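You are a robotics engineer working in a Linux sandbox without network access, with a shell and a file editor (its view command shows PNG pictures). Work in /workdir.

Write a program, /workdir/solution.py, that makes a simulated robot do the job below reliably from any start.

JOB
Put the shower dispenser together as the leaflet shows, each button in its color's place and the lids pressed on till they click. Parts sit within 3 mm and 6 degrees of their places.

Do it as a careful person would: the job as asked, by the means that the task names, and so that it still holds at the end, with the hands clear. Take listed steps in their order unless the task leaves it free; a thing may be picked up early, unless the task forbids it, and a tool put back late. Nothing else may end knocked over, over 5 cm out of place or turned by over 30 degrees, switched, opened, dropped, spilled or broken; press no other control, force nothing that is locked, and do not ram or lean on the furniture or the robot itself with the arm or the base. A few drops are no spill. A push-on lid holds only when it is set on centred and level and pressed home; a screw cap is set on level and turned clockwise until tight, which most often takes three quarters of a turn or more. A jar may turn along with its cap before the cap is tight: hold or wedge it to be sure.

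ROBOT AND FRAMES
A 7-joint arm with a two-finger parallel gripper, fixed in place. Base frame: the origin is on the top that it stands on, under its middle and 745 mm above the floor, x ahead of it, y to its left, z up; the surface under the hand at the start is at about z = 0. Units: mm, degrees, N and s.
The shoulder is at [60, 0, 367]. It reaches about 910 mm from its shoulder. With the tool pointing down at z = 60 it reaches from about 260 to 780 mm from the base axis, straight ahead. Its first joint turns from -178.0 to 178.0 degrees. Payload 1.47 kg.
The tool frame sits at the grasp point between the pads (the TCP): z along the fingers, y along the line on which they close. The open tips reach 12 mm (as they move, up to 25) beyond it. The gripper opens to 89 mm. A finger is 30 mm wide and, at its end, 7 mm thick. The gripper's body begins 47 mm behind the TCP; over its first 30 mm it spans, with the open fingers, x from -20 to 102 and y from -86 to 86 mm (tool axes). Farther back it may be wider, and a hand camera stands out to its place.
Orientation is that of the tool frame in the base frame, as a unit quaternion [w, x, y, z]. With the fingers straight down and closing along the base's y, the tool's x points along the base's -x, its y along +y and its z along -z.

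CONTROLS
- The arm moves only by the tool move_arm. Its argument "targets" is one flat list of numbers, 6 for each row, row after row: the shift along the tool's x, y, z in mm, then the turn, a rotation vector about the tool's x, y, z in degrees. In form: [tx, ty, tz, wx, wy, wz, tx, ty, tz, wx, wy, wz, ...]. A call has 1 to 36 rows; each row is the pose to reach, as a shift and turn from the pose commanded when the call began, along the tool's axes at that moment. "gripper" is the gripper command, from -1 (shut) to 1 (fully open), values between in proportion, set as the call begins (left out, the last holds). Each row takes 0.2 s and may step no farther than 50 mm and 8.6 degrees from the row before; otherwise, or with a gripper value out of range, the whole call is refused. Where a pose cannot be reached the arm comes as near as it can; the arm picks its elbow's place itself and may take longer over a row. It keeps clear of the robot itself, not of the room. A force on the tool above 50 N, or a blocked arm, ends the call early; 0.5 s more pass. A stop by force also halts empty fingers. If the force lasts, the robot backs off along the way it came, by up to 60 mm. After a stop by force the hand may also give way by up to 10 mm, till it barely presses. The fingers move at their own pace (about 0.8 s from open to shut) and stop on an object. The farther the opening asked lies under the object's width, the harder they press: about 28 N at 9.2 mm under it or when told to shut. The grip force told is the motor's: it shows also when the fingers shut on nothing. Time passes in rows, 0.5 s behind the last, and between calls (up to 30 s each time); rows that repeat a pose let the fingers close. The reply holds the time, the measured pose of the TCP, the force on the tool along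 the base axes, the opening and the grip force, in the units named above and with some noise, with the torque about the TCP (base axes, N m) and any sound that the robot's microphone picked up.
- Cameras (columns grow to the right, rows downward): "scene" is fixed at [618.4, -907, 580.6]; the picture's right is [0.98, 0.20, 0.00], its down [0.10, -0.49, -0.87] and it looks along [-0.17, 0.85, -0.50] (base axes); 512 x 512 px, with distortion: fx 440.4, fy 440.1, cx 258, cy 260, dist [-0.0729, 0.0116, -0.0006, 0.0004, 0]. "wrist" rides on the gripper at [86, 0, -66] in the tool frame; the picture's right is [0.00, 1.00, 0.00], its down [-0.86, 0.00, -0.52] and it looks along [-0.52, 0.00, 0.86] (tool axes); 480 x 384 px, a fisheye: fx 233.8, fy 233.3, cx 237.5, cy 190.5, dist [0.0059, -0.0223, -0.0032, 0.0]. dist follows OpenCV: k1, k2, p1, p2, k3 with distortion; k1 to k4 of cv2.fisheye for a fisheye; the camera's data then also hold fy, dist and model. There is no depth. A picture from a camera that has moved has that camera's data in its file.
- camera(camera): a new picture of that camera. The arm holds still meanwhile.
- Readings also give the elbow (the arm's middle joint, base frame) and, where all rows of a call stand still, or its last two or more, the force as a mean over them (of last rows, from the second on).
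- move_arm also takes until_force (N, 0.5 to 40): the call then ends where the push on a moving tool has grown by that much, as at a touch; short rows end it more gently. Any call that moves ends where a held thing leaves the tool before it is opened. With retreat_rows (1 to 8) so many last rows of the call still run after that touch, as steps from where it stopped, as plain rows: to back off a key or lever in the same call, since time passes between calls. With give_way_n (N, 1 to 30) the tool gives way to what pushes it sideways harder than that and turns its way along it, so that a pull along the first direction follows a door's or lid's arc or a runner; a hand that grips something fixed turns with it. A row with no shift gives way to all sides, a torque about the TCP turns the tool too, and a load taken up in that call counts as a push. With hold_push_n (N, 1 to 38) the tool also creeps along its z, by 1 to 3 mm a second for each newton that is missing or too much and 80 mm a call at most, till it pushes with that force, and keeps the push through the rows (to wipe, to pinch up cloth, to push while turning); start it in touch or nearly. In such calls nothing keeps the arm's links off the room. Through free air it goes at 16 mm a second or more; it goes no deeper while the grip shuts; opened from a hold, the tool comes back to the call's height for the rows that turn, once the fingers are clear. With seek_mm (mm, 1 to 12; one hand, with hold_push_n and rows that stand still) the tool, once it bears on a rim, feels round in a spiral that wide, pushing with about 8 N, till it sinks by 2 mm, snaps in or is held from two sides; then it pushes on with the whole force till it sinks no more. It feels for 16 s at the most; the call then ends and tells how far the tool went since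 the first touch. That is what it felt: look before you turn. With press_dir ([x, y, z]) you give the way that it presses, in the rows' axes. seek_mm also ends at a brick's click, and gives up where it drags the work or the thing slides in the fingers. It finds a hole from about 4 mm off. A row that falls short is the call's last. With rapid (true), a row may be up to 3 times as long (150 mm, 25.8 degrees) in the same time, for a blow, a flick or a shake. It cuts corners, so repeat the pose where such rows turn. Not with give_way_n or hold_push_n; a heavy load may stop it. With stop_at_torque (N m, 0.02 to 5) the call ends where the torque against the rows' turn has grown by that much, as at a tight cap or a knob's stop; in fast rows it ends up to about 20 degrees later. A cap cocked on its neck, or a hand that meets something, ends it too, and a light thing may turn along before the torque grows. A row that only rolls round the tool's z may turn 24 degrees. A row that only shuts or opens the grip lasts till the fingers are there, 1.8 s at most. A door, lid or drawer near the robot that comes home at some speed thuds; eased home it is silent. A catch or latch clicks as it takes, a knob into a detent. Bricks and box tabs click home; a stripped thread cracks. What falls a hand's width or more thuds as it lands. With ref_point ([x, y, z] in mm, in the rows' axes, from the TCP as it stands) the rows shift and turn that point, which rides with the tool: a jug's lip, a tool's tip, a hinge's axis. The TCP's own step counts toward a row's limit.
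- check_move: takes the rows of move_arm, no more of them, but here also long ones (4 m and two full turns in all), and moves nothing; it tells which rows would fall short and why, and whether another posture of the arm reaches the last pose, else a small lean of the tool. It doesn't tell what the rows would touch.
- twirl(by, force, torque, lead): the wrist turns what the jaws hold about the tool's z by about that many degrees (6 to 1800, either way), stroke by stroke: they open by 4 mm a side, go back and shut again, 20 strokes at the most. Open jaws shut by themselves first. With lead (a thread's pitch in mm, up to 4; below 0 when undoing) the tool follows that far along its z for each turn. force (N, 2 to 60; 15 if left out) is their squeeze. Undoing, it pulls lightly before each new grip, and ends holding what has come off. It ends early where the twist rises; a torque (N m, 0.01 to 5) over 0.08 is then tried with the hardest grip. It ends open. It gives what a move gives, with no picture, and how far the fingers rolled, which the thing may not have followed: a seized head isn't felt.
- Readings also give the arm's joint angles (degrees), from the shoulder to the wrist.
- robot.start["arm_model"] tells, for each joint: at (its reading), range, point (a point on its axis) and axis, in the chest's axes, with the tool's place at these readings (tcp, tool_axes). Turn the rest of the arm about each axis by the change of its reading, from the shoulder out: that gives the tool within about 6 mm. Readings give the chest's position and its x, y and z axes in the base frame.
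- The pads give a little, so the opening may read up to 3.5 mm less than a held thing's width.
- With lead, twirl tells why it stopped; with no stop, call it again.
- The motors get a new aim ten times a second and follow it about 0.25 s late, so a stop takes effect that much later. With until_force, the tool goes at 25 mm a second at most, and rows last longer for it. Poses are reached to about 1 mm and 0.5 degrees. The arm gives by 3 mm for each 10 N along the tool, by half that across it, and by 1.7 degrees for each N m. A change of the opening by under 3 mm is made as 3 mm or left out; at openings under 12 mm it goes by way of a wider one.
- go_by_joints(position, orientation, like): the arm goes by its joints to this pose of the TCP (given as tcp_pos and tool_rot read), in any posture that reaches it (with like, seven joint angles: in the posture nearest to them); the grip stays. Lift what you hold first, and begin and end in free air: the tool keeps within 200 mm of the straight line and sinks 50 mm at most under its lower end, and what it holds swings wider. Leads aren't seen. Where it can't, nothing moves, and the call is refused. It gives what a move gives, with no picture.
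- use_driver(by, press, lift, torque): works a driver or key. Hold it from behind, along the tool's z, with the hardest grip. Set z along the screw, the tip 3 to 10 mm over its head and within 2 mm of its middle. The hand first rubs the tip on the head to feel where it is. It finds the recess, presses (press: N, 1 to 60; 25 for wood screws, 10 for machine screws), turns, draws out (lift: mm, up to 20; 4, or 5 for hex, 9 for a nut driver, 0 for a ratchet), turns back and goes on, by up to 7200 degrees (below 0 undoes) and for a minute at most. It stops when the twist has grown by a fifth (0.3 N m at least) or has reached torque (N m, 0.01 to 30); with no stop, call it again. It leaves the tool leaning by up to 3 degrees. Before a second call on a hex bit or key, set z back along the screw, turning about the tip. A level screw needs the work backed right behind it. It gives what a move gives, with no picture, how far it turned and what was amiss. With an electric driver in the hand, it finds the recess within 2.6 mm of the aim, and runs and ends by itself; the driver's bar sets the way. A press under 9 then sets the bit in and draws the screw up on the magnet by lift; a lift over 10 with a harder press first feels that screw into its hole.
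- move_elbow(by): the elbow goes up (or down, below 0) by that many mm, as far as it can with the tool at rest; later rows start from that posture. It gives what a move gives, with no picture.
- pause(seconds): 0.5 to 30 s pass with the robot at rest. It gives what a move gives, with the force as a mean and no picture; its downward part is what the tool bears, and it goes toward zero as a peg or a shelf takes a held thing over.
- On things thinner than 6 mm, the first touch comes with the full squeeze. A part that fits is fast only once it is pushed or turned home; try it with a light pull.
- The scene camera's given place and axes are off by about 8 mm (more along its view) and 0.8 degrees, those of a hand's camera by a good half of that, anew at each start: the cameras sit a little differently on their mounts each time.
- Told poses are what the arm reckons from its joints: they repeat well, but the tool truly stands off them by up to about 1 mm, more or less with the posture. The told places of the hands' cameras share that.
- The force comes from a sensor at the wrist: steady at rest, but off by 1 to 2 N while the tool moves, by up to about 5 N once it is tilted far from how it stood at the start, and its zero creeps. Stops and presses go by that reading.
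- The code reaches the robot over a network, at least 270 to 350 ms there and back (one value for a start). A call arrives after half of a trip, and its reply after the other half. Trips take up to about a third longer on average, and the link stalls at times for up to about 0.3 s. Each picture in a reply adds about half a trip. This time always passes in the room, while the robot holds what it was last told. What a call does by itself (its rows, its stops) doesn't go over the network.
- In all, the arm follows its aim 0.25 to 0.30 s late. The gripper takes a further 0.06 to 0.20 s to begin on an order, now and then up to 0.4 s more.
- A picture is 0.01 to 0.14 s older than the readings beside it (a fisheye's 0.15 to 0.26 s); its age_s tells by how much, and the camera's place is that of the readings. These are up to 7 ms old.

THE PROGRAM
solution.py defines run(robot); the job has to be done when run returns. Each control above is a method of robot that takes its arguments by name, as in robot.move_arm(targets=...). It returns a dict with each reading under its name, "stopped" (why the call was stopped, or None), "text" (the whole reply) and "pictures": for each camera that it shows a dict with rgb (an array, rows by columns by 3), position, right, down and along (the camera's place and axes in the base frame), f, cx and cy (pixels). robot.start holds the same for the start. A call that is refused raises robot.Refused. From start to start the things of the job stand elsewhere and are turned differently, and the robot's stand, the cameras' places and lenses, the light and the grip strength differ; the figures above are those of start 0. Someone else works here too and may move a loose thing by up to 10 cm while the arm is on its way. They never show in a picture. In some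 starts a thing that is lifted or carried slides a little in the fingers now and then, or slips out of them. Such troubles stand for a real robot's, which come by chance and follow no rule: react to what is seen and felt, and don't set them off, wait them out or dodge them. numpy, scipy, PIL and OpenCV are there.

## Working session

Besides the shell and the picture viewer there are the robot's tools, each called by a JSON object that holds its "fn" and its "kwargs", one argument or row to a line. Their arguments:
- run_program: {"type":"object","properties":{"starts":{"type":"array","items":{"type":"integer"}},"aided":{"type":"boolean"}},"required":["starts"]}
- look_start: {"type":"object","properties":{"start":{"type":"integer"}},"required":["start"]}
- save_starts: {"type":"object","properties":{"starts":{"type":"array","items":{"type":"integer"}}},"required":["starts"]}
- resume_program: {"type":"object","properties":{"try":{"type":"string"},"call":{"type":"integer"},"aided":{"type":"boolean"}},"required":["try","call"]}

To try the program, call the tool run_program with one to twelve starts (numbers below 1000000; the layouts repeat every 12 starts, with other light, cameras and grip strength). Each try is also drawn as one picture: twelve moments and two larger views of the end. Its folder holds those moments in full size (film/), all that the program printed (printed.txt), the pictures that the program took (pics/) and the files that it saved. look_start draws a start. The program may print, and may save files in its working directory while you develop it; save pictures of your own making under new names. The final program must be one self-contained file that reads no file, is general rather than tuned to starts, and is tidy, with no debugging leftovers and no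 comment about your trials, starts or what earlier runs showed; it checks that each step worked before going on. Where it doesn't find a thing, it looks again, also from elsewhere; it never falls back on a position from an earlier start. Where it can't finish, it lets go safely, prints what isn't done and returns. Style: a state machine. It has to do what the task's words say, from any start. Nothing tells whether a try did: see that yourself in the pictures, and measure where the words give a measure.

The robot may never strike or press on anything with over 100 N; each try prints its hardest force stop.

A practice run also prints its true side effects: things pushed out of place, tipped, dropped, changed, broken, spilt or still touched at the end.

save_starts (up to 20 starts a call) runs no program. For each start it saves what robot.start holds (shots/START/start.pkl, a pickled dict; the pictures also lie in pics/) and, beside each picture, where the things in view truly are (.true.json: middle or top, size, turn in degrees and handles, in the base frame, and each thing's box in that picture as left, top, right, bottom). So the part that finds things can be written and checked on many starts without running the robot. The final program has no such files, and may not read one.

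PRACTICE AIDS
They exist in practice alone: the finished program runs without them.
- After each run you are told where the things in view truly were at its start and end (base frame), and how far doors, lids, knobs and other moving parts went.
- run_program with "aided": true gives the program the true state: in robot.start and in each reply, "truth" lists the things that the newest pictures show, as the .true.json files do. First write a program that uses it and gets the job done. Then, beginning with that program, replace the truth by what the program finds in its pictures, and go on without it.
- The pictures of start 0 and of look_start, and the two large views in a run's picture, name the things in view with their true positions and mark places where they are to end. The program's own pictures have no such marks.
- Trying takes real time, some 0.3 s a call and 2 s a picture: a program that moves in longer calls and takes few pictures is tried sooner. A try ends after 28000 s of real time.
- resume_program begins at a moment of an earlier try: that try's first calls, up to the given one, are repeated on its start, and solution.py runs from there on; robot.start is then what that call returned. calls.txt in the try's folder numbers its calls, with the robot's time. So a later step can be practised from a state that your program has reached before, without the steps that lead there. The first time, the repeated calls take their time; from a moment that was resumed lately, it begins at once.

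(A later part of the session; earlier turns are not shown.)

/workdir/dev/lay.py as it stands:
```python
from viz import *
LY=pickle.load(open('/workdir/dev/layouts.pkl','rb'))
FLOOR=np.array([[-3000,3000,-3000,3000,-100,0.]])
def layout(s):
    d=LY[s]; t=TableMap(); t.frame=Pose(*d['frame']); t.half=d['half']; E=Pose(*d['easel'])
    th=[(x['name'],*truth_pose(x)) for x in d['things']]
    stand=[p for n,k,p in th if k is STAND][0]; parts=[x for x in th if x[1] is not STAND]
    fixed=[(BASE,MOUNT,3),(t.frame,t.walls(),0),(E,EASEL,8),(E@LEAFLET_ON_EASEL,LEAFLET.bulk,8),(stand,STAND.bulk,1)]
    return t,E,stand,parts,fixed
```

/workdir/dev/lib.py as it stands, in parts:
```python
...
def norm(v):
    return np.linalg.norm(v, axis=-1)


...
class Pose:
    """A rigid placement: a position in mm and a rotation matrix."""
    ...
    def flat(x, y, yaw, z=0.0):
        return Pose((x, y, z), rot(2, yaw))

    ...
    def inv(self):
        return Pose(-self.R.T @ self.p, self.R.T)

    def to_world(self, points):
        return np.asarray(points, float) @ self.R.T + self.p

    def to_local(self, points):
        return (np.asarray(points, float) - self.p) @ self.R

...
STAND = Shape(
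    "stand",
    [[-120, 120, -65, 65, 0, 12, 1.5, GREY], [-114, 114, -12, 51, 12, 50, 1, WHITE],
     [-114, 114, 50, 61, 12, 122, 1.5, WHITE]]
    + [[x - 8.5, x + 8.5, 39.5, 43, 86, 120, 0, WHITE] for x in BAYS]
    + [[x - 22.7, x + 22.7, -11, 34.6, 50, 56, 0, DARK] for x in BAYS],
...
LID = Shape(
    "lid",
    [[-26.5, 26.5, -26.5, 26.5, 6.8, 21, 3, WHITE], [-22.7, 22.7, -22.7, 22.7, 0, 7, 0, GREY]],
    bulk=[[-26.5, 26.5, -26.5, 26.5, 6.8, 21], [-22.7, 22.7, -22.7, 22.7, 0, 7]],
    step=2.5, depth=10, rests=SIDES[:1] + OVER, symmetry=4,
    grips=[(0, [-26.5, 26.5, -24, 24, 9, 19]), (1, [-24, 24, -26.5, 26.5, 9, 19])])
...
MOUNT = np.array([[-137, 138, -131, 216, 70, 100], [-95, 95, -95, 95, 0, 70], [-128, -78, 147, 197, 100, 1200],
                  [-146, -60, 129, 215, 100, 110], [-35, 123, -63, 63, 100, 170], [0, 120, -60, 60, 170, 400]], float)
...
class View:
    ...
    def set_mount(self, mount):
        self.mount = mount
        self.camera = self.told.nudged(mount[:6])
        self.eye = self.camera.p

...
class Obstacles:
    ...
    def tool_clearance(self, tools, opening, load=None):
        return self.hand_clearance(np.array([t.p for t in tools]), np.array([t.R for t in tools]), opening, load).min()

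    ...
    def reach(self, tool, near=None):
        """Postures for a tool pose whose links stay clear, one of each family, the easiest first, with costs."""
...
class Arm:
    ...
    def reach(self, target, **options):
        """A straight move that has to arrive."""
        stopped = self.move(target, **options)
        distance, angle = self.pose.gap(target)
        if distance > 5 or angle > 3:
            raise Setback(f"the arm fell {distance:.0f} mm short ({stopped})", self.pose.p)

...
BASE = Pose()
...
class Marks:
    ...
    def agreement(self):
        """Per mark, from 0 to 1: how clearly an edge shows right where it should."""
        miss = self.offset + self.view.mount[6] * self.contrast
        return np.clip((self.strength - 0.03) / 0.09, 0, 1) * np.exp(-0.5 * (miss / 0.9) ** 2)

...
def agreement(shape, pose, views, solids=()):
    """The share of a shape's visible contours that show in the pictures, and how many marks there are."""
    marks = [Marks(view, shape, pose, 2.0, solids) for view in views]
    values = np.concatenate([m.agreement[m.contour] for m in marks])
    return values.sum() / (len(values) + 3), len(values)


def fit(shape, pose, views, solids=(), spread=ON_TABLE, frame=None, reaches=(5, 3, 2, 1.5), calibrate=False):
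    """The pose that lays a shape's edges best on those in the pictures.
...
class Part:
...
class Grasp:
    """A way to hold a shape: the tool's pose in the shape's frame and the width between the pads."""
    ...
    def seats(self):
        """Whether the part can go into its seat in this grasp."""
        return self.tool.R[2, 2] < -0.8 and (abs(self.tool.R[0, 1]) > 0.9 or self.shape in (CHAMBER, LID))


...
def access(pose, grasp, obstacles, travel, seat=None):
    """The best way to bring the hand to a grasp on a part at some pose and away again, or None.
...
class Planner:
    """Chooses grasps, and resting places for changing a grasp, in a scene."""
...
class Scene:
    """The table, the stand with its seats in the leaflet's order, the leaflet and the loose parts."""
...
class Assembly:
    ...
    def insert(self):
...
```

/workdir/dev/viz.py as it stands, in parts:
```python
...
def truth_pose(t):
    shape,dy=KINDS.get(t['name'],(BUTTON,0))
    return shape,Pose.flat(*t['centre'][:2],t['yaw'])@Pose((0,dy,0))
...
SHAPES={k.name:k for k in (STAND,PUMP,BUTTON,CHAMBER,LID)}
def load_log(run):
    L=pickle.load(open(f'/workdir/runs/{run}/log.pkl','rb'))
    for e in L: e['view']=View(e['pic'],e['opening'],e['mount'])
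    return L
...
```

{"fn": "run_program", "kwargs": {
  "starts": [0],
  "aided": true
}}

```text
start 0: the program ran to its end; ended at 100 s after 62 calls; force stops 0; side effects: none; picture: runs/021_start0/film.png
truly, at the start (base frame, mm): dispenser stand middle [370.0, -154.0, 61.0], turned -135.0 degrees; pump middle [166.0, 87.0, 21.0], turned 149.0 degrees; orange button middle [184.0, 224.0, 15.0], turned -41.0 degrees; soap chamber middle [575.0, -181.0, 45.0], turned -52.0 degrees; pump middle [489.0, 175.0, 21.0], turned -90.0 degrees; purple button middle [541.0, -54.0, 15.0], turned -73.0 degrees; soap chamber middle [375.0, 34.0, 45.0], turned 143.0 degrees; pump middle [106.0, 272.0, 21.0], turned 122.0 degrees; green button middle [472.0, 70.0, 15.0], turned -26.0 degrees; soap chamber middle [782.0, -226.0, 45.0], turned 35.0 degrees; chamber lid middle [596.0, -329.0, 11.0], turned 35.0 degrees; chamber lid middle [757.0, -58.0, 11.0], turned 113.0 degrees; chamber lid middle [462.0, -289.0, 11.0], turned 172.0 degrees
truly, at the end (base frame, mm): dispenser stand middle [370.0, -154.0, 61.0], turned -135.0 degrees; pump middle [166.0, 87.0, 21.0], turned 149.0 degrees; orange button middle [184.0, 224.0, 15.0], turned -41.0 degrees; soap chamber middle [569.0, -175.0, 45.0], turned -52.0 degrees; purple button middle [541.0, -54.0, 15.0], turned -73.0 degrees; soap chamber middle [375.0, 34.0, 45.0], turned 143.0 degrees; pump middle [106.0, 272.0, 21.0], turned 122.0 degrees; green button middle [472.0, 70.0, 15.0], turned -26.0 degrees; soap chamber middle [782.0, -226.0, 45.0], turned 35.0 degrees; chamber lid middle [596.0, -329.0, 11.0], turned 35.0 degrees; chamber lid middle [757.0, -58.0, 11.0], turned 113.0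 degrees; chamber lid middle [565.0, -178.0, 94.0], turned 128.0 degrees
 124.0:0 122.7:0 121.1:0 119.6:0 117.6:0 116.6:0 115.5:0 115.3:4 115.2:5 115.2:9 115.2:10 115.1:13 115.2:15 115.1:16 113.9:18heard: snap 113.9:20 113.9:23 113.8:24 113.6:27 113.4:27 112.6:28 111.1:28 109.1:28 107.6:28 106.2:28
 133.2:0 132.1:0 131.1:0 129.0:0 128.8:2 128.8:4 128.7:8 128.7:11 128.7:13 128.7:14 128.7:18 128.7:19 128.7:22 128.7:25 128.7:27 128.7:27 128.7:31 128.6:33 128.6:36 128.6:37 128.6:40 128.6:42 128.6:45
```

```bash
cd /workdir && export OMP_NUM_THREADS=1; cat > dev/held.py <<'EOF'
import sys; sys.path.insert(0,'/workdir/dev')
from viz import *
np.set_printoptions(precision=1)
def truth_of(e,shape,p):
    c=[t for t in e['truth'] or [] if t['name']!='leaflet' and truth_pose(t)[0] is shape]
    return min(c,key=lambda t:norm(np.array(t['centre'])-p)) if c else None
if __name__=='__main__':
  L=load_log(sys.argv[1]); out=''
  for i,e in enumerate(L):
    if e['where'][0]=='pick' and out: print(out); out=''
    if not e['load']: continue
    sh=SHAPES[e['load'][0]]; v=e['view']; H=Pose(*e['load'][1]); t=truth_of(e,sh,v.tool.p)
    if not t: continue
    if not out: out=f"{i} {sh.name} nominal {H.to_world(sh.middle)} lean {np.degrees(np.arccos(np.clip(-v.tool.R[2,2],-1,1))):.0f} w{e['opening']} true:"
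    out+=f" {e['where'][0][:3]}{v.tool.to_local(t['centre'])}"
  print(out)
EOF
python dev/held.py 019_start1; python dev/held.py 019_start0 | cut -c1-220
```

```text
13 pump nominal [14.  -0.  14.9] lean 0 w40.0 true: car[14.3  0.3 16. ] ins[14.3  0.1 15.9] ins[14.9 -0.3 15.6]
19 pump nominal [14.  -0.  14.9] lean 0 w40.0 true: car[14.1  0.6 15.8] ins[14.1  0.4 15.8] ins[15.   0.5 16.3]
25 pump nominal [-1.2 -0.   8.9] lean 30 w67.9 true: car[0.3 0.1 9.6]
33 pump nominal [14.  -0.  14.9] lean 0 w40.0 true: car[15.7  0.2 15.6] ins[16.2 -0.3 15.5] ins[16.4  0.4 15.3]
39 button nominal [-0.  -0.  17.4] lean 0 w44.1 true: car[ 2.  -0.1 18.7] ins[ 1.3  0.3 18.3] ins[ 1.7 -0.1 17.8]
45 button nominal [ 0.4  0.  17.1] lean 15 w44.1 true: car[ 2.2  0.5 16.5] ins[ 3.   0.1 16.5] ins[ 3.2  0.1 16.4]
51 button nominal [ 0.  -0.  17.4] lean 0 w44.1 true: car[ 0.4  0.5 17.9] ins[ 0.4 -0.1 20.1] ins[-0.5 -0.4 19.7]
61 chamber nominal [-4.7 -0.  39.4] lean 0 w51.9 true: car[-3.2  0.4 40.3] ins[-3.7  0.  40.3] ins[-3.3 -0.1 40.8]
71 chamber nominal [-4.7  0.  39.4] lean 0 w51.9 true: car[-4.5 -0.1 39.2] ins[-3.8  0.3 38.7] ins[-3.8  0.5 39.4]
77 chamber nominal [-12.    4.7  35. ] lean 30 w51.9 true: car[-13.1   4.4  35.7] ins[-12.9   5.2  36.1] ins[-12.3   4.4  35.5]
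83 lid nominal [-0.   0.  20.6] lean 0 w52.8 true: car[ 1.3 -0.2 20.6] ins[ 1.   0.3 21.1] ins[ 0.8  0.5 20.5]
89 lid nominal [-0.   0.  20.6] lean 0 w52.8 true: car[ 1.   0.8 20.3] set[ 0.6  0.2 20.6]
93 lid nominal [-0.  -0.  20.6] lean 0 w52.8 true: car[ 0.7  0.1 20.9] set[ 1.5 -0.6 21.1]
97 lid nominal [ 0.   0.  20.6] lean 0 w52.8 true: car[ 3.2 -0.1 21.2] set[ 2.2 -0.1 20.9]
103 lid nominal [ 1.6  0.  20.2] lean 15 w52.8 true: car[ 2.4 -0.  19.9] set[ 3.1 -0.1 20.3]
107 lid nominal [ 0.   0.  20.6] lean 0 w52.8 true: car[ 1.8 -0.  20.8] set[ 1.6 -0.1 20.9]
111 lid nominal [ 0.  -0.  20.6] lean 0 w52.8 true: car[ 1.   0.4 20.5] set[ 1.2 -0.  20.7]
118 lid nominal [ 0.   0.  20.6] lean 0 w52.8 true: car[ 0.9 -0.2 21. ] ins[ 0.5  0.3 21.6] ins[ 1.   0.4 21.5] car[ 0.6  0.2 20.5] set[ 0.9 -0.  21.4]
125 lid nominal [ 0.   0.  20.6] lean 0 w53.1 true: car[ 0.3  0.3 21.4] ins[ 1.3  0.1 21.1] ins[ 1.2  0.1 21.1]
131 lid nominal [-0.   0.  20.6] lean 0 w52.8 true: car[ 1.2  0.2 20.9]
24 pump nominal [ 5.6  0.  16.4] lean 45 w68.0 true: car[ 4.9 -0.4 16.3] set[ 4.8  0.4 16.1]
32 pump nominal [14.  -0.  14.9] lean 0 w40.0 true: car[14.5 -0.4 14.6] ins[13.6  0.5 14.7] ins[13.2 -0.2 14.8]
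38 pump nominal [14.  -0.  14.9] lean 0 w40.0 true: car[13.6 -0.4 15. ] ins[13.1  0.4 15.4] ins[13.2 -0.4 15. ]
44 pump nominal [-1.3 -0.   6. ] lean 15 w68.0 true: car[-2.2  0.1  6.1] set[-1.5 -0.5  6.9]
48 pump nominal [14.   0.  14.9] lean 0 w40.0 true: car[14.8  0.3 14.9] ins[14.5 -0.3 14.6] ins[14.1 -0.  14. ]
54 button nominal [-0.4  0.  17.1] lean 15 w43.9 true: car[-1.   0.6 16.6] ins[-1.5  0.  17. ] ins[-0.8 -0.4 16.4]
60 button nominal [-0.  -0.  17.4] lean 0 w43.9 true: car[ 1.6  0.6 18.1] ins[ 1.3 -0.4 17.7] ins[ 1.3 -0.1 17.8]
66 button nominal [-0.4 -0.  17.1] lean 15 w43.9 true: car[-0.5  0.  16.2] ins[-0.7  0.1 16. ] ins[-0.4 -0.1 16.8]
72 chamber nominal [-4.7  0.  39.3] lean 0 w52.0 true: car[-5.6 -0.3 39.2] ins[-6.   0.2 39.4] ins[-5.4  0.6 39.3]
78 chamber nominal [-4.7 -0.  39.3] lean 0 w52.0 true: car[-5.  -0.  38.7] ins[-4.4 -0.1 38.5] ins[-4.9  0.4 38.3] car[-5.4  0.4 38.5] ins[-5.4  0.4 38.5] ins[-5.  -0.6 38.5] car[-4.8  0.3 38.6] ins[-4.7  0.3 39. ] ins[-
```

```bash
cd /workdir && for d in runs/011_start*; do echo $d $(stat -c '%y' $d/solution.py | cut -c12-19) $(stat -c '%y' $d/printed.txt | cut -c12-19) $(tail -1 $d/calls.txt); done; sed -n '/^pick t=784/,/^pick t=842/p' runs/019_start1/log.txt | grep -E "^[a-z]" ; sed -n '/^pick t=883/,$p' runs/019_start1/log.txt | grep -E "^[a-zS]|REFUSED|held" | cut -c1-150
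```

```text
runs/011_start0 13:56:03 13:56:43 27 42.8 s camera
runs/011_start1 13:56:01 13:56:46 29 46.5 s camera
runs/011_start10 13:55:29 13:56:10 25 38.9 s camera
runs/011_start11 13:55:28 13:56:05 19 30.8 s camera
runs/011_start2 13:55:46 13:55:51 1 1.6 s move_arm
runs/011_start3 13:55:43 13:56:21 23 38.6 s camera
runs/011_start4 13:55:29 13:56:13 27 42.1 s camera
runs/011_start5 13:55:45 13:56:29 25 42.1 s camera
runs/011_start6 13:55:46 13:56:38 30 56.0 s camera
runs/011_start7 13:55:59 13:56:42 27 47.6 s camera
runs/011_start8 13:55:29 13:56:33 38 68.7 s camera
runs/011_start9 13:56:01 13:56:49 32 49.2 s camera
pick t=784 lid left lid
carry t=796 lid left lid
set_down t=800 lid left lid
choose t=810 lid left lid
pick t=812 lid left lid
carry t=824 lid left lid
set_down t=829 lid left lid
choose t=839 lid left lid
pick t=842 lid left lid
pick t=883 lid 
carry t=895 lid 
     held [ 3.8  0.1 28.9] [12.4 12.3 89.4]
set_down t=899 lid 
     held [ 3.2  0.  29.4] [13.  12.9 89.3]
choose t=908 lid 
pick t=911 lid left lid
carry t=924 lid left lid
     held [ 0.3 -0.  30.3] [ 1.9  1.9 90. ]
set_down t=926 lid left lid
     held [ 0.3 -0.1 30.3] [ 2.   1.9 90. ]
choose t=936 lid left lid
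pick t=939 lid left lid
carry t=951 lid left lid
     held [ 0.2  0.1 30.5] [-1.3 -1.2 90. ]
set_down t=956 lid left lid
     held [-7.3  0.1 36.4] [-8.2 -8.1 89.7]
choose t=966 lid left lid
pick t=972 lid left lid
SETBACK the lid is not where it was seen
recover t=974 lid left lid
survey t=978 lid left lid
find_parts t=982 lid left lid
choose t=982 lid left lid
pick t=989 lid left lid
carry t=1002 lid left lid
     held [-0.4  0.1 31.5] [-1.2 -1.2 90.1]
insert t=1008 lid left lid
     held [-2.3  0.2 28.7] [-5.9 -5.9 89.9]
     held [-2.2  0.3 26.5] [-8.2 -8.3 89.8]
SETBACK the left lid stopped 8 mm short of its seat
recover t=1098 lid left lid
carry t=1099 lid left lid
     held [-2.3  0.3 27.6] [-7.2 -7.2 89.8]
set_down t=1108 lid left lid
     held [-2.   0.3 27.3] [-7.2 -7.3 89.9]
choose t=1117 lid left lid
pick t=1124 lid left lid
carry t=1136 lid left lid
     held [-9.4  0.  38.7] [  -0.    18.7 -179. ]
   #640 go_by_joints REFUSED it found no way there; nothing moved [-21.8   7.4  42.6 137.3 103.1  -6.9  36. ]
   #641 go_by_joints REFUSED it found no way there; nothing moved [ -6.7   1.3  30.6 139.   77.8   7.4  63. ]
   #642 go_by_joints REFUSED it found no way there; nothing moved [-22.6   7.2  39.4 136.1  99.5  -4.   36. ]
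   #643 go_by_joints REFUSED it found no way there; nothing moved [-27.    6.6  48.2 139.8 101.8  -3.8  34. ]
   #644 go_by_joints REFUSED it found no way there; nothing moved [-27.    6.6  48.2 139.8 101.8  -3.8  34. ]
   #645 go_by_joints REFUSED it found no way there; nothing moved [-27.    6.6  48.2 139.8 101.8  -3.8  34. ]
insert t=1142 lid left lid
     held [-8.7 -0.  38.1] [  -0.1   17.4 -179.1]
     held [-7.1 -0.1 36.9] [  -0.1   13.9 -179.4]
verify t=1180 lid left lid
choose t=1180 lid left lid
pick t=1189 lid right lid
carry t=1202 lid right lid
     held [-0.4  0.  31.3] [ 1.7  1.6 90. ]
   #686 1205s go_by_joints  -> [506.9  88.1 180.1] F[0.1 1.3 0.4] w6.7 the held thing left the tool; the comman heard: thud
SETBACK the lid slipped out of the fingers
mount [-1.12, -0.21, 8.35, 0.71, 0.04, 0.19, 1.16]
```

```bash
cd /workdir && export OMP_NUM_THREADS=1; cat >> dev/lay.py <<'EOF'
def scene_from(e,s):
    sc=Scene(); t=layout(s%12)[0]; sc.table.frame,sc.table.half=t.frame,t.half
    sc.stand=Pose(*e['stand']); sc.leaflet=Pose(*e['leaflet']); sc.loose=[Part(SHAPES[n],Pose(*p)) for n,p in e['loose']]
    for seat,f in zip(sc.seats,e['filled']): seat.filled=f
    return sc
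EOF
cat > tmp/v2.py <<'EOF'
import sys; sys.path.insert(0,'dev')
from lay import *
L=load_log('019_start1')
e=L[93]; sc=scene_from(e,1); part=min(sc.loose,key=lambda p:norm(p.pose.p-e['part'][1][0]))
pl=Planner(sc,part); seat=sc.seats[9]
for i in (89,93,97):
    H=Pose(*L[i]['load'][1]); g=Grasp(LID,H.inv(),53)
    for q in range(4):
        pose=sc.stand@seat.local@Pose.flat(0,0,90*q); w=access(pose,g,pl.near,pl.travel,seat); tool=pose@g.tool
        print(i,q,tool.R[:,0],w and (round(w.cost,1),w.goals[0][0]), [round(pl.near.tool_clearance([tool],x),1) for x in (53,59,69)], len(pl.near.reach(tool)))
    H=Pose(*L[i+1]['load'][1]); g=Grasp(LID,H.inv(),53)
    for q in range(4):
        pose=sc.stand@seat.local@Pose.flat(0,0,90*q); w=access(pose,g,pl.near,pl.travel,seat); tool=pose@g.tool
        print('  ',i+1,q,tool.R[:,0],w and (round(w.cost,1),w.goals[0][0]), [round(pl.near.tool_clearance([tool],x),1) for x in (53,59,69)], len(pl.near.reach(tool)))
EOF
python tmp/v2.py
```

```text
89 0 [ 0.05 -1.   -0.01] (np.float64(1.9), array([ 46.26, -21.42,   3.23, 152.52,   1.88,  48.67, 135.  ])) [np.float64(0.7), np.float64(2.0), np.float64(1.5)] 6
89 1 [ 1.    0.05 -0.  ] (np.float64(1.9), array([ 46.26, -21.42,   3.23, 152.52,   1.88,  48.67,  45.  ])) [np.float64(0.7), np.float64(2.0), np.float64(7.0)] 6
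89 2 [-0.05  1.    0.01] (np.float64(1.9), array([ 46.26, -21.42,   3.23, 152.52,   1.88,  48.67, -45.  ])) [np.float64(0.7), np.float64(2.0), np.float64(1.5)] 6
89 3 [-1.   -0.05  0.  ] (np.float64(1.9), array([  46.26,  -21.42,    3.23,  152.52,    1.88,   48.67, -135.  ])) [np.float64(0.7), np.float64(2.0), np.float64(7.0)] 6
   90 0 [ 0.05 -1.   -0.06] None [np.float64(-0.6), np.float64(1.9), np.float64(1.5)] 6
   90 1 [ 1.    0.05 -0.06] None [np.float64(-0.6), np.float64(1.9), np.float64(6.9)] 6
   90 2 [-0.05  1.   -0.05] None [np.float64(-0.6), np.float64(1.9), np.float64(1.5)] 6
   90 3 [-1.   -0.05 -0.06] None [np.float64(-0.6), np.float64(1.9), np.float64(6.9)] 6
93 0 [ 0.05 -1.   -0.01] (np.float64(1.9), array([ 46.26, -21.42,   3.23, 152.52,   1.88,  48.67, 135.  ])) [np.float64(0.7), np.float64(2.0), np.float64(1.5)] 6
93 1 [ 1.    0.05 -0.  ] (np.float64(1.9), array([ 46.26, -21.42,   3.23, 152.52,   1.88,  48.67,  45.  ])) [np.float64(0.7), np.float64(2.0), np.float64(7.0)] 6
93 2 [-0.05  1.    0.01] (np.float64(1.9), array([ 46.26, -21.42,   3.23, 152.52,   1.88,  48.67, -45.  ])) [np.float64(0.7), np.float64(2.0), np.float64(1.5)] 6
93 3 [-1.   -0.05  0.  ] (np.float64(1.9), array([  46.26,  -21.42,    3.23,  152.52,    1.88,   48.67, -135.  ])) [np.float64(0.7), np.float64(2.0), np.float64(7.0)] 6
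   94 0 [ 0.05 -1.    0.02] None [np.float64(-0.2), np.float64(1.9), np.float64(1.4)] 6
   94 1 [1.   0.05 0.03] None [np.float64(-0.2), np.float64(1.9), np.float64(6.9)] 6
   94 2 [-0.05  1.    0.03] None [np.float64(-0.2), np.float64(1.9), np.float64(1.6)] 6
   94 3 [-1.   -0.05  0.03] None [np.float64(-0.2), np.float64(1.9), np.float64(6.9)] 6
97 0 [ 0.05 -1.   -0.01] (np.float64(1.9), array([ 46.26, -21.42,   3.23, 152.52,   1.88,  48.67, 135.  ])) [np.float64(0.7), np.float64(2.0), np.float64(1.5)] 6
97 1 [ 1.    0.05 -0.  ] (np.float64(1.9), array([ 46.26, -21.42,   3.23, 152.52,   1.88,  48.67,  45.  ])) [np.float64(0.7), np.float64(2.0), np.float64(7.0)] 6
97 2 [-0.05  1.    0.01] (np.float64(1.9), array([ 46.26, -21.42,   3.23, 152.52,   1.88,  48.67, -45.  ])) [np.float64(0.7), np.float64(2.0), np.float64(1.5)] 6
97 3 [-1.   -0.05  0.  ] (np.float64(1.9), array([  46.26,  -21.42,    3.23,  152.52,    1.88,   48.67, -135.  ])) [np.float64(0.7), np.float64(2.0), np.float64(7.0)] 6
   98 0 [ 0.05 -1.   -0.03] None [np.float64(-0.3), np.float64(2.0), np.float64(1.5)] 6
   98 1 [ 1.    0.05 -0.02] None [np.float64(-0.3), np.float64(2.0), np.float64(7.0)] 6
   98 2 [-0.05  1.   -0.02] None [np.float64(-0.3), np.float64(2.0), np.float64(1.5)] 6
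   98 3 [-1.   -0.05 -0.02] None [np.float64(-0.3), np.float64(2.0), np.float64(7.0)] 6
```

```bash
cd /workdir && export OMP_NUM_THREADS=1; grep -E "stand agree|^calib|look .*calib" runs/019_start0/log.txt | head -24 | cut -c1-120; cat > tmp/v2.py <<'EOF'
import sys; sys.path.insert(0,'dev')
from lay import *
for run in ('014_start0','019_start0'):
    L=load_log(run); first=[i for i,e in enumerate(L) if e['where'][1]=='calibrate'][0]
    sv=[e['view'] for e in L[:first]]; cv=[e['view'] for e in L[first:first+4]]
    S0=Pose(*L[first]['stand']); solids=[(BASE,MOUNT)]
    for v in sv+cv: v.set_mount(np.zeros(7))
    t=time.time(); S=fit(STAND,S0,sv,solids,reaches=(8,6,4,3,2,1.5),calibrate=True); m0=sv[0].mount
    print('survey',S.p,S.yaw,m0,agreement(STAND,S,sv,solids),time.time()-t)
    for reaches,m in [((6,4,3,2,1.5,1.5),m0),((12,8,6,4,3,2,1.5,1.5),m0),((12,8,6,4,3,2,1.5,1.5),m0*0)]:
      for views in (cv+sv,cv):
        for v in sv+cv: v.set_mount(m)
        t=time.time(); S2=fit(STAND,S,views,solids,reaches=reaches,calibrate=True)
        print(reaches[0],len(views),S2.p,round(S2.yaw,2),views[0].mount,np.round([agreement(STAND,S2,[v],solids)[0] for v in cv],2),round(time.time()-t,1))
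EOF
python tmp/v2.py
```

```text
     find_stand stand agree 0.29/1205 at [ 369.2 -153.6    0. ] rot [-0. -0.] yaw 44.9
     find_stand stand agree 0.61/1454 at [ 371.7 -156.5    0.1] rot [-0.1 -0. ] yaw -135.5
calibrate t=64  
   #37 look 7 ['look_from', 'calibrate']
   #39 look 8 ['look_from', 'calibrate']
   #41 look 9 ['look_from', 'calibrate']
   #43 look 10 ['look_from', 'calibrate']
     calibrate stand agree 0.45/1266 at [ 372.4 -156.    -0. ] rot [ 0.1 -0. ] yaw -135.4
     survey stand agree 0.23/1309 at [ 372.4 -156.    -0. ] rot [ 0.1 -0. ] yaw -135.4
     find_stand stand agree 0.32/1203 at [ 370.4 -153.1   -0. ] rot [-0.  0.] yaw 44.7
     find_stand stand agree 0.77/1315 at [ 373.2 -155.7   -0.1] rot [ 0.1 -0. ] yaw -135.4
calibrate t=101  
   #54 look 15 ['look_from', 'calibrate']
   #56 look 16 ['look_from', 'calibrate']
   #58 look 17 ['look_from', 'calibrate']
   #60 look 18 ['look_from', 'calibrate']
     calibrate stand agree 0.66/1245 at [ 371.5 -153.8    0. ] rot [ 0.1 -0. ] yaw -135.3
     survey stand agree 0.71/2554 at [ 371.5 -153.8    0. ] rot [ 0.1 -0. ] yaw -135.3
     survey stand agree 0.77/274 at [ 371.5 -153.8    0. ] rot [ 0.1 -0. ] yaw -135.3
     sight_stand stand agree 0.53/239 at [ 371.3 -153.3   -0.2] rot [0.2 0. ] yaw -135.5
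     sight_stand stand agree 0.48/163 at [ 371.5 -153.4    0. ] rot [ 0.1 -0. ] yaw -135.5
     sight_stand stand agree 0.52/215 at [ 370.8 -154.1   -0.2] rot [ 0.2 -0. ] yaw -135.5
     sight_stand stand agree 0.52/130 at [ 371.  -154.3   -0.4] rot [ 0.1 -0. ] yaw -135.5
     sight_stand stand agree 0.65/188 at [ 370.5 -153.7    0.2] rot [ 0.1 -0. ] yaw -135.3
survey [ 371.17 -153.7     0.03] -135.09997069200878 [ 1.25  4.31  2.94 -0.28  0.04 -0.16  1.16] (np.float64(0.6551629881127146), 1291) 0.29942870140075684
6 11 [ 370.85 -154.16    0.13] -135.23 [ 1.69  4.54  2.92 -0.25  0.02 -0.11  1.26] [0.61 0.71 0.62 0.52] 0.4
6 4 [ 370.69 -154.29    0.01] -135.3 [ 1.79  4.48  2.54 -0.18 -0.02 -0.09  1.58] [0.62 0.61 0.65 0.44] 0.2
12 11 [ 370.83 -154.19    0.14] -135.24 [ 1.69  4.52  2.88 -0.25  0.02 -0.11  1.26] [0.6  0.71 0.62 0.51] 0.6
12 4 [ 370.67 -154.31    0.01] -135.31 [ 1.79  4.48  2.54 -0.18 -0.02 -0.09  1.58] [0.61 0.61 0.65 0.44] 0.3
12 11 [ 370.8  -154.23    0.15] -135.24 [ 1.7   4.52  2.87 -0.25  0.02 -0.1   1.27] [0.6  0.71 0.62 0.5 ] 0.6
12 4 [ 370.68 -154.26    0.01] -135.31 [ 1.8   4.46  2.5  -0.18 -0.01 -0.08  1.55] [0.62 0.6  0.65 0.45] 0.3
survey [ 371.11 -153.97    0.1 ] -135.1022910586863 [ 1.66  4.19  2.49 -0.29  0.02 -0.16  1.25] (np.float64(0.6939958947708131), 997) 0.2599174976348877
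6 11 [ 371.03 -154.22    0.1 ] -135.17 [ 1.36  4.43  2.67 -0.26  0.05 -0.15  1.5 ] [0.62 0.66 0.64 0.49] 0.4
6 4 [ 371.22 -154.06    0.08] -135.31 [ 1.59  3.96  1.61 -0.36 -0.03 -0.04  2.16] [0.64 0.61 0.62 0.43] 0.2
12 11 [ 371.01 -154.25    0.1 ] -135.17 [ 1.34  4.46  2.7  -0.26  0.05 -0.14  1.5 ] [0.62 0.67 0.64 0.49] 0.6
12 4 [ 371.22 -154.07    0.08] -135.31 [ 1.59  3.97  1.61 -0.36 -0.03 -0.04  2.16] [0.64 0.61 0.62 0.42] 0.3
12 11 [ 371.01 -154.26    0.1 ] -135.17 [ 1.34  4.47  2.72 -0.26  0.05 -0.14  1.5 ] [0.61 0.67 0.64 0.49] 0.5
12 4 [ 371.21 -154.07    0.08] -135.31 [ 1.58  3.97  1.61 -0.36 -0.03 -0.04  2.15] [0.64 0.61 0.62 0.43] 0.3
```

```bash
cd /workdir && ls && wc -l src/*.py dev/*.py && cat build.sh && cat src/a_geom.py src/b_shapes.py
```

```text
build.sh
dev
pics
runs
shots
solution.py
src
start0
tmp
   113 src/a_geom.py
   114 src/b_shapes.py
   145 src/c_view.py
   212 src/d_plan.py
    95 src/e_arm.py
   108 src/f_table.py
   115 src/g_fit.py
   111 src/h_find.py
   164 src/i_grasp.py
   142 src/j_scene.py
   329 src/k_job.py
    54 dev/base.py
    26 dev/cam.py
    65 dev/dbg.py
    16 dev/held.py
    24 dev/ins.py
    62 dev/kin.py
    14 dev/lay.py
    20 dev/layouts.py
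  1648 dev/lib.py
    15 dev/score.py
     9 dev/t1.py
    22 dev/t2.py
    54 dev/t3.py
    68 dev/t4.py
    58 dev/t5.py
    31 dev/t6.py
    25 dev/t7.py
    26 dev/t8.py
    17 dev/t9.py
    33 dev/viz.py
    20 dev/x1.py
  3955 total
#!/bin/bash
cd /workdir; cat src/[a-z]_*.py > dev/lib.py; cat dev/lib.py "$@" > solution.py
import functools
import heapq
import itertools

import cv2
import numpy as np
from scipy.spatial import cKDTree
from scipy.spatial.transform import Rotation

# ---------------------------------------------------------------- geometry

X, Y, Z = np.eye(3)


def rot(axis, degrees):
    """Rotation matrices about a coordinate axis (0, 1 or 2)."""
    angle = np.radians(np.asarray(degrees, float))
    i, j = (axis + 1) % 3, (axis + 2) % 3
    R = np.zeros(angle.shape + (3, 3))
    R[..., axis, axis] = 1
    R[..., i, i] = R[..., j, j] = np.cos(angle)
    R[..., j, i] = np.sin(angle)
    R[..., i, j] = -np.sin(angle)
    return R


def turn(vector):
    return Rotation.from_rotvec(vector, degrees=True).as_matrix()


def turn_vector(R):
    return Rotation.from_matrix(R).as_rotvec(degrees=True)


def wrap(degrees):
    return (np.asarray(degrees) + 180.0) % 360.0 - 180.0


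def norm(v):
    return np.linalg.norm(v, axis=-1)


def unit(v):
    return v / (norm(v)[..., None] + 1e-12)


class Pose:
    """A rigid placement: a position in mm and a rotation matrix."""

    def __init__(self, p=(0, 0, 0), R=np.eye(3)):
        self.p = np.array(p, float)
        self.R = np.array(R, float)

    @staticmethod
    def flat(x, y, yaw, z=0.0):
        return Pose((x, y, z), rot(2, yaw))

    def __matmul__(self, other):
        return Pose(self.p + self.R @ other.p, self.R @ other.R)

    def inv(self):
        return Pose(-self.R.T @ self.p, self.R.T)

    def to_world(self, points):
        return np.asarray(points, float) @ self.R.T + self.p

    def to_local(self, points):
        return (np.asarray(points, float) - self.p) @ self.R

    def shifted(self, shift):
        return Pose(self.p + shift, self.R)

    def nudged(self, twist):
        """The pose after a shift and a turn along its own axes."""
        return self @ Pose(twist[:3], turn(twist[3:]))

    def twist_to(self, other):
        step = self.inv() @ other
        return np.concatenate([step.p, turn_vector(step.R)])

    def gap(self, other):
        """Distance in mm and angle in degrees to another pose."""
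        twist = self.twist_to(other)
        return norm(twist[:3]), norm(twist[3:])

    @property
    def yaw(self):
        return np.degrees(np.arctan2(self.R[1, 0], self.R[0, 0]))


def box_distance(points, boxes):
    """Signed distance of points to the nearest of some boxes (rows of x0, x1, y0, y1, z0, z1)."""
    lo, hi = boxes[:, 0:6:2], boxes[:, 1:6:2]
    out = np.abs(points[..., None, :] - (lo + hi) / 2) - (hi - lo) / 2
    return (norm(np.maximum(out, 0)) + np.minimum(out.max(-1), 0)).min(-1)


def sight_blocked(points, eye, boxes, grow):
    """Whether the lines from points to an eye cross any of the boxes, grown by some mm."""
    way = (eye - points)[:, None, :]
    way = np.where(np.abs(way) < 1e-9, 1e-9, way)
    a = (boxes[:, 0:6:2] - grow - points[:, None, :]) / way
    b = (boxes[:, 1:6:2] + grow - points[:, None, :]) / way
    enter, leave = np.minimum(a, b).max(-1), np.maximum(a, b).min(-1)
    return ((enter < leave) & (leave > 0) & (enter < 1)).any(-1)


def box_corners(box):
    return np.array(list(itertools.product(box[0:2], box[2:4], box[4:6])), float)


def grid(*axes):
    return np.stack(np.meshgrid(*axes, indexing="ij"), -1).reshape(-1, len(axes))


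# ---------------------------------------------------------------- the kit and the robot's mount


class Shape:
    """A thing made of boxes: rows of x0, x1, y0, y1, z0, z1, edge radius and tone.

    `bulk` bounds it for collisions. Boxes listed in `glass` hide nothing, and those in
    `plain` give no edges. `grips` are the pairs of faces that the fingers can take, as a
    closing axis and the box between them; the tips reach `depth` under its top."""

    def __init__(self, name, boxes, bulk, step=3.0, glass=(), plain=(), lowest=0.0, grips=(), depth=0.0, rests=(),
                 signs=(), symmetry=1):
        self.name = name
        self.boxes = np.array(boxes, float)
        self.bulk = np.array(bulk, float)
        self.opaque = np.delete(self.boxes, list(glass), 0)
        self.grips = [(axis, np.array(box, float)) for axis, box in grips]
        self.rests = [turn(vector) for vector in [(0, 0, 0), *rests]]
        self.depth, self.signs, self.symmetry = depth, signs, symmetry
        self.corners = np.concatenate([box_corners(box) for box in self.boxes])
        self.middle = (self.corners.min(0) + self.corners.max(0)) / 2
        self.radius = norm(self.corners - self.middle).max()
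        self._sample_edges(step, plain, lowest)

    def _sample_edges(self, step, plain, lowest):
        samples = []
        for index, box in enumerate(self.boxes):
            if index in plain:
                continue
            same_tone = self.boxes[(self.boxes[:, 7] == box[7]) & (np.arange(len(self.boxes)) != index)]
            for axis, side1, side2 in itertools.product(range(3), (0, 1), (0, 1)):
                i, j = (axis + 1) % 3, (axis + 2) % 3
                low, high = box[2 * axis] + box[6] + 1, box[2 * axis + 1] - box[6] - 1
                count = int((high - low) // step) + 1
                n1, n2 = np.eye(3)[i] * (2 * side1 - 1), np.eye(3)[j] * (2 * side2 - 1)
                edge = (index * 3 + axis) * 4 + side1 * 2 + side2
                for along in (low + high) / 2 + (np.arange(count) - (count - 1) / 2) * step:
                    point = np.zeros(3)
                    point[[axis, i, j]] = along, box[2 * i + side1], box[2 * j + side2]
                    probes = point + 0.7 * np.array([n1 - n2, n2 - n1, n1 + n2])
                    if point[2] >= lowest and (not len(same_tone) or (box_distance(probes, same_tone) > 0).all()):
                        samples.append((point, np.eye(3)[axis], n1, n2, box[6], edge))
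        self.point, self.tangent, self.n1, self.n2, self.rounding, self.edge = map(np.array, zip(*samples))

    def outline(self, eye):
        """Edge points as seen from an eye, and whether each faces it and is a contour."""
        to_eye = eye - self.point
        a, b = (to_eye * self.n1).sum(1), (to_eye * self.n2).sum(1)
        contour = a * b < 0
        normal = unit(np.where(contour[:, None], self.n1 * np.abs(b)[:, None] + self.n2 * np.abs(a)[:, None],
                               self.n1 + self.n2))
        return self.point + self.rounding[:, None] * (normal - self.n1 - self.n2), (a > 0) | (b > 0), contour

    def resting(self, rest, x, y, yaw):
        """The pose in which it lies on the table in one of its rests, its middle over x, y."""
        R = rot(2, yaw) @ self.rests[rest]
        middle = R @ self.middle
        return Pose((x - middle[0], y - middle[1], -(self.corners @ R[2]).min()), R)


WHITE, GREY, DARK, CLEAR, TINT, TINT_BACK = range(6)
BAYS = (-78.0, 0.0, 78.0)
SEAT_Y, SEAT_Z = 11.8, 50.0
SIDES = [(90, 0, 0), (-90, 0, 0), (0, 90, 0), (0, -90, 0)]
OVER = [(180, 0, 0)]

STAND = Shape(
    "stand",
    [[-120, 120, -65, 65, 0, 12, 1.5, GREY], [-114, 114, -12, 51, 12, 50, 1, WHITE],
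     [-114, 114, 50, 61, 12, 122, 1.5, WHITE]]
    + [[x - 8.5, x + 8.5, 39.5, 43, 86, 120, 0, WHITE] for x in BAYS]
    + [[x - 22.7, x + 22.7, -11, 34.6, 50, 56, 0, DARK] for x in BAYS],
    bulk=[[-120, 120, -65, 65, 0, 12], [-114, 114, -12, 51, 0, 50], [-114, 114, 50, 61, 0, 122]]
    + [[x - 8.5, x + 8.5, 39.5, 51, 86, 120] for x in BAYS]
    + [[x - 22.7, x + 22.7, -11, 34.6, 50, 56] for x in BAYS],
    step=4.0, plain=(6, 7, 8), lowest=11.0)
PUMP = Shape(
    "pump",
    [[-20, 20, -20, 20, 0, 34, 0, GREY], [-12, 12, -38, -19, 9, 29.3, 2, GREY],
     [-8, 8, -48, -44.5, 9, 28.5, 0, DARK], [-3, 3, -45, -37, 9, 28, 0, DARK], [-5, 5, -5, 5, 33, 42, 0, WHITE]],
    bulk=[[-20, 20, -20, 20, 0, 34], [-12, 12, -38, -20, 1, 29], [-8, 8, -48, -38, 9, 29], [-6, 6, -6, 6, 34, 42]],
    step=2.0, plain=(3, 4), depth=22, rests=SIDES[:1] + SIDES[2:] + OVER,
    grips=[(0, [-20, 20, -20, 20, 0, 34]), (1, [-8, 8, -48, 20, 9, 28])])
CHAMBER = Shape(
    "chamber",
    [[-26, 26, -26, 26, 0, 9.3, 0, WHITE], [-26, 26, -26, 26, 9.3, 90, 0, CLEAR],
     [-13.4, -4, 25, 35.4, 0, 35, 0, WHITE], [4, 13.4, 25, 35.4, 0, 35, 0, WHITE]],
    bulk=[[-26, 26, -26, 26, 0, 90], [-13.4, 13.4, 26, 35.4, 0, 35]],
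    glass=(1,), depth=28, rests=SIDES + OVER,
    grips=[(0, [-26, 26, -26, 26, 0, 90]), (1, [-26, 26, -26, 26, 38, 90])])
LID = Shape(
    "lid",
    [[-26.5, 26.5, -26.5, 26.5, 6.8, 21, 3, WHITE], [-22.7, 22.7, -22.7, 22.7, 0, 7, 0, GREY]],
    bulk=[[-26.5, 26.5, -26.5, 26.5, 6.8, 21], [-22.7, 22.7, -22.7, 22.7, 0, 7]],
    step=2.5, depth=10, rests=SIDES[:1] + OVER, symmetry=4,
    grips=[(0, [-26.5, 26.5, -24, 24, 9, 19]), (1, [-24, 24, -26.5, 26.5, 9, 19])])
BUTTON = Shape(
    "button",
    [[-22, 22, -8, -1.8, 0, 30, 1, TINT], [-22, -3.4, -2, 8, 0, 30, 0, TINT], [3.4, 22, -2, 8, 0, 30, 0, TINT],
     [-4, 4, -2, 8, 22.4, 30, 0, TINT]],
    bulk=[[-22, 22, -8, 8, 0, 30]],
    step=2.0, depth=21, rests=SIDES + OVER,
    grips=[(0, [-22, 22, -8, 8, 0, 30]), (1, [-22, 22, -8, 8, 0, 30])])

LEAFLET = Shape("leaflet", [[-210, 210, 0, 2, 0, 301, 0, WHITE]], bulk=[[-216, 216, -6, 30, -3, 308]], step=8.0)
LEAFLET_ON_EASEL = Pose((0, 1, 4), rot(0, -30))
PLAN_BARS = (81.0, 126.0, 170.0)
EASEL = np.array([[-212, 212, 0, 200, 0, 10], [-212, 212, 80, 200, 0, 130], [-212, 212, 130, 200, 0, 265]], float)

# The robot's plate, pedestal, pole with its flange, and foot, in the base frame.
MOUNT = np.array([[-137, 138, -131, 216, 70, 100], [-95, 95, -95, 95, 0, 70], [-128, -78, 147, 197, 100, 1200],
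                  [-146, -60, 129, 215, 100, 110], [-35, 123, -63, 63, 100, 170], [0, 120, -60, 60, 170, 400]], float)
```

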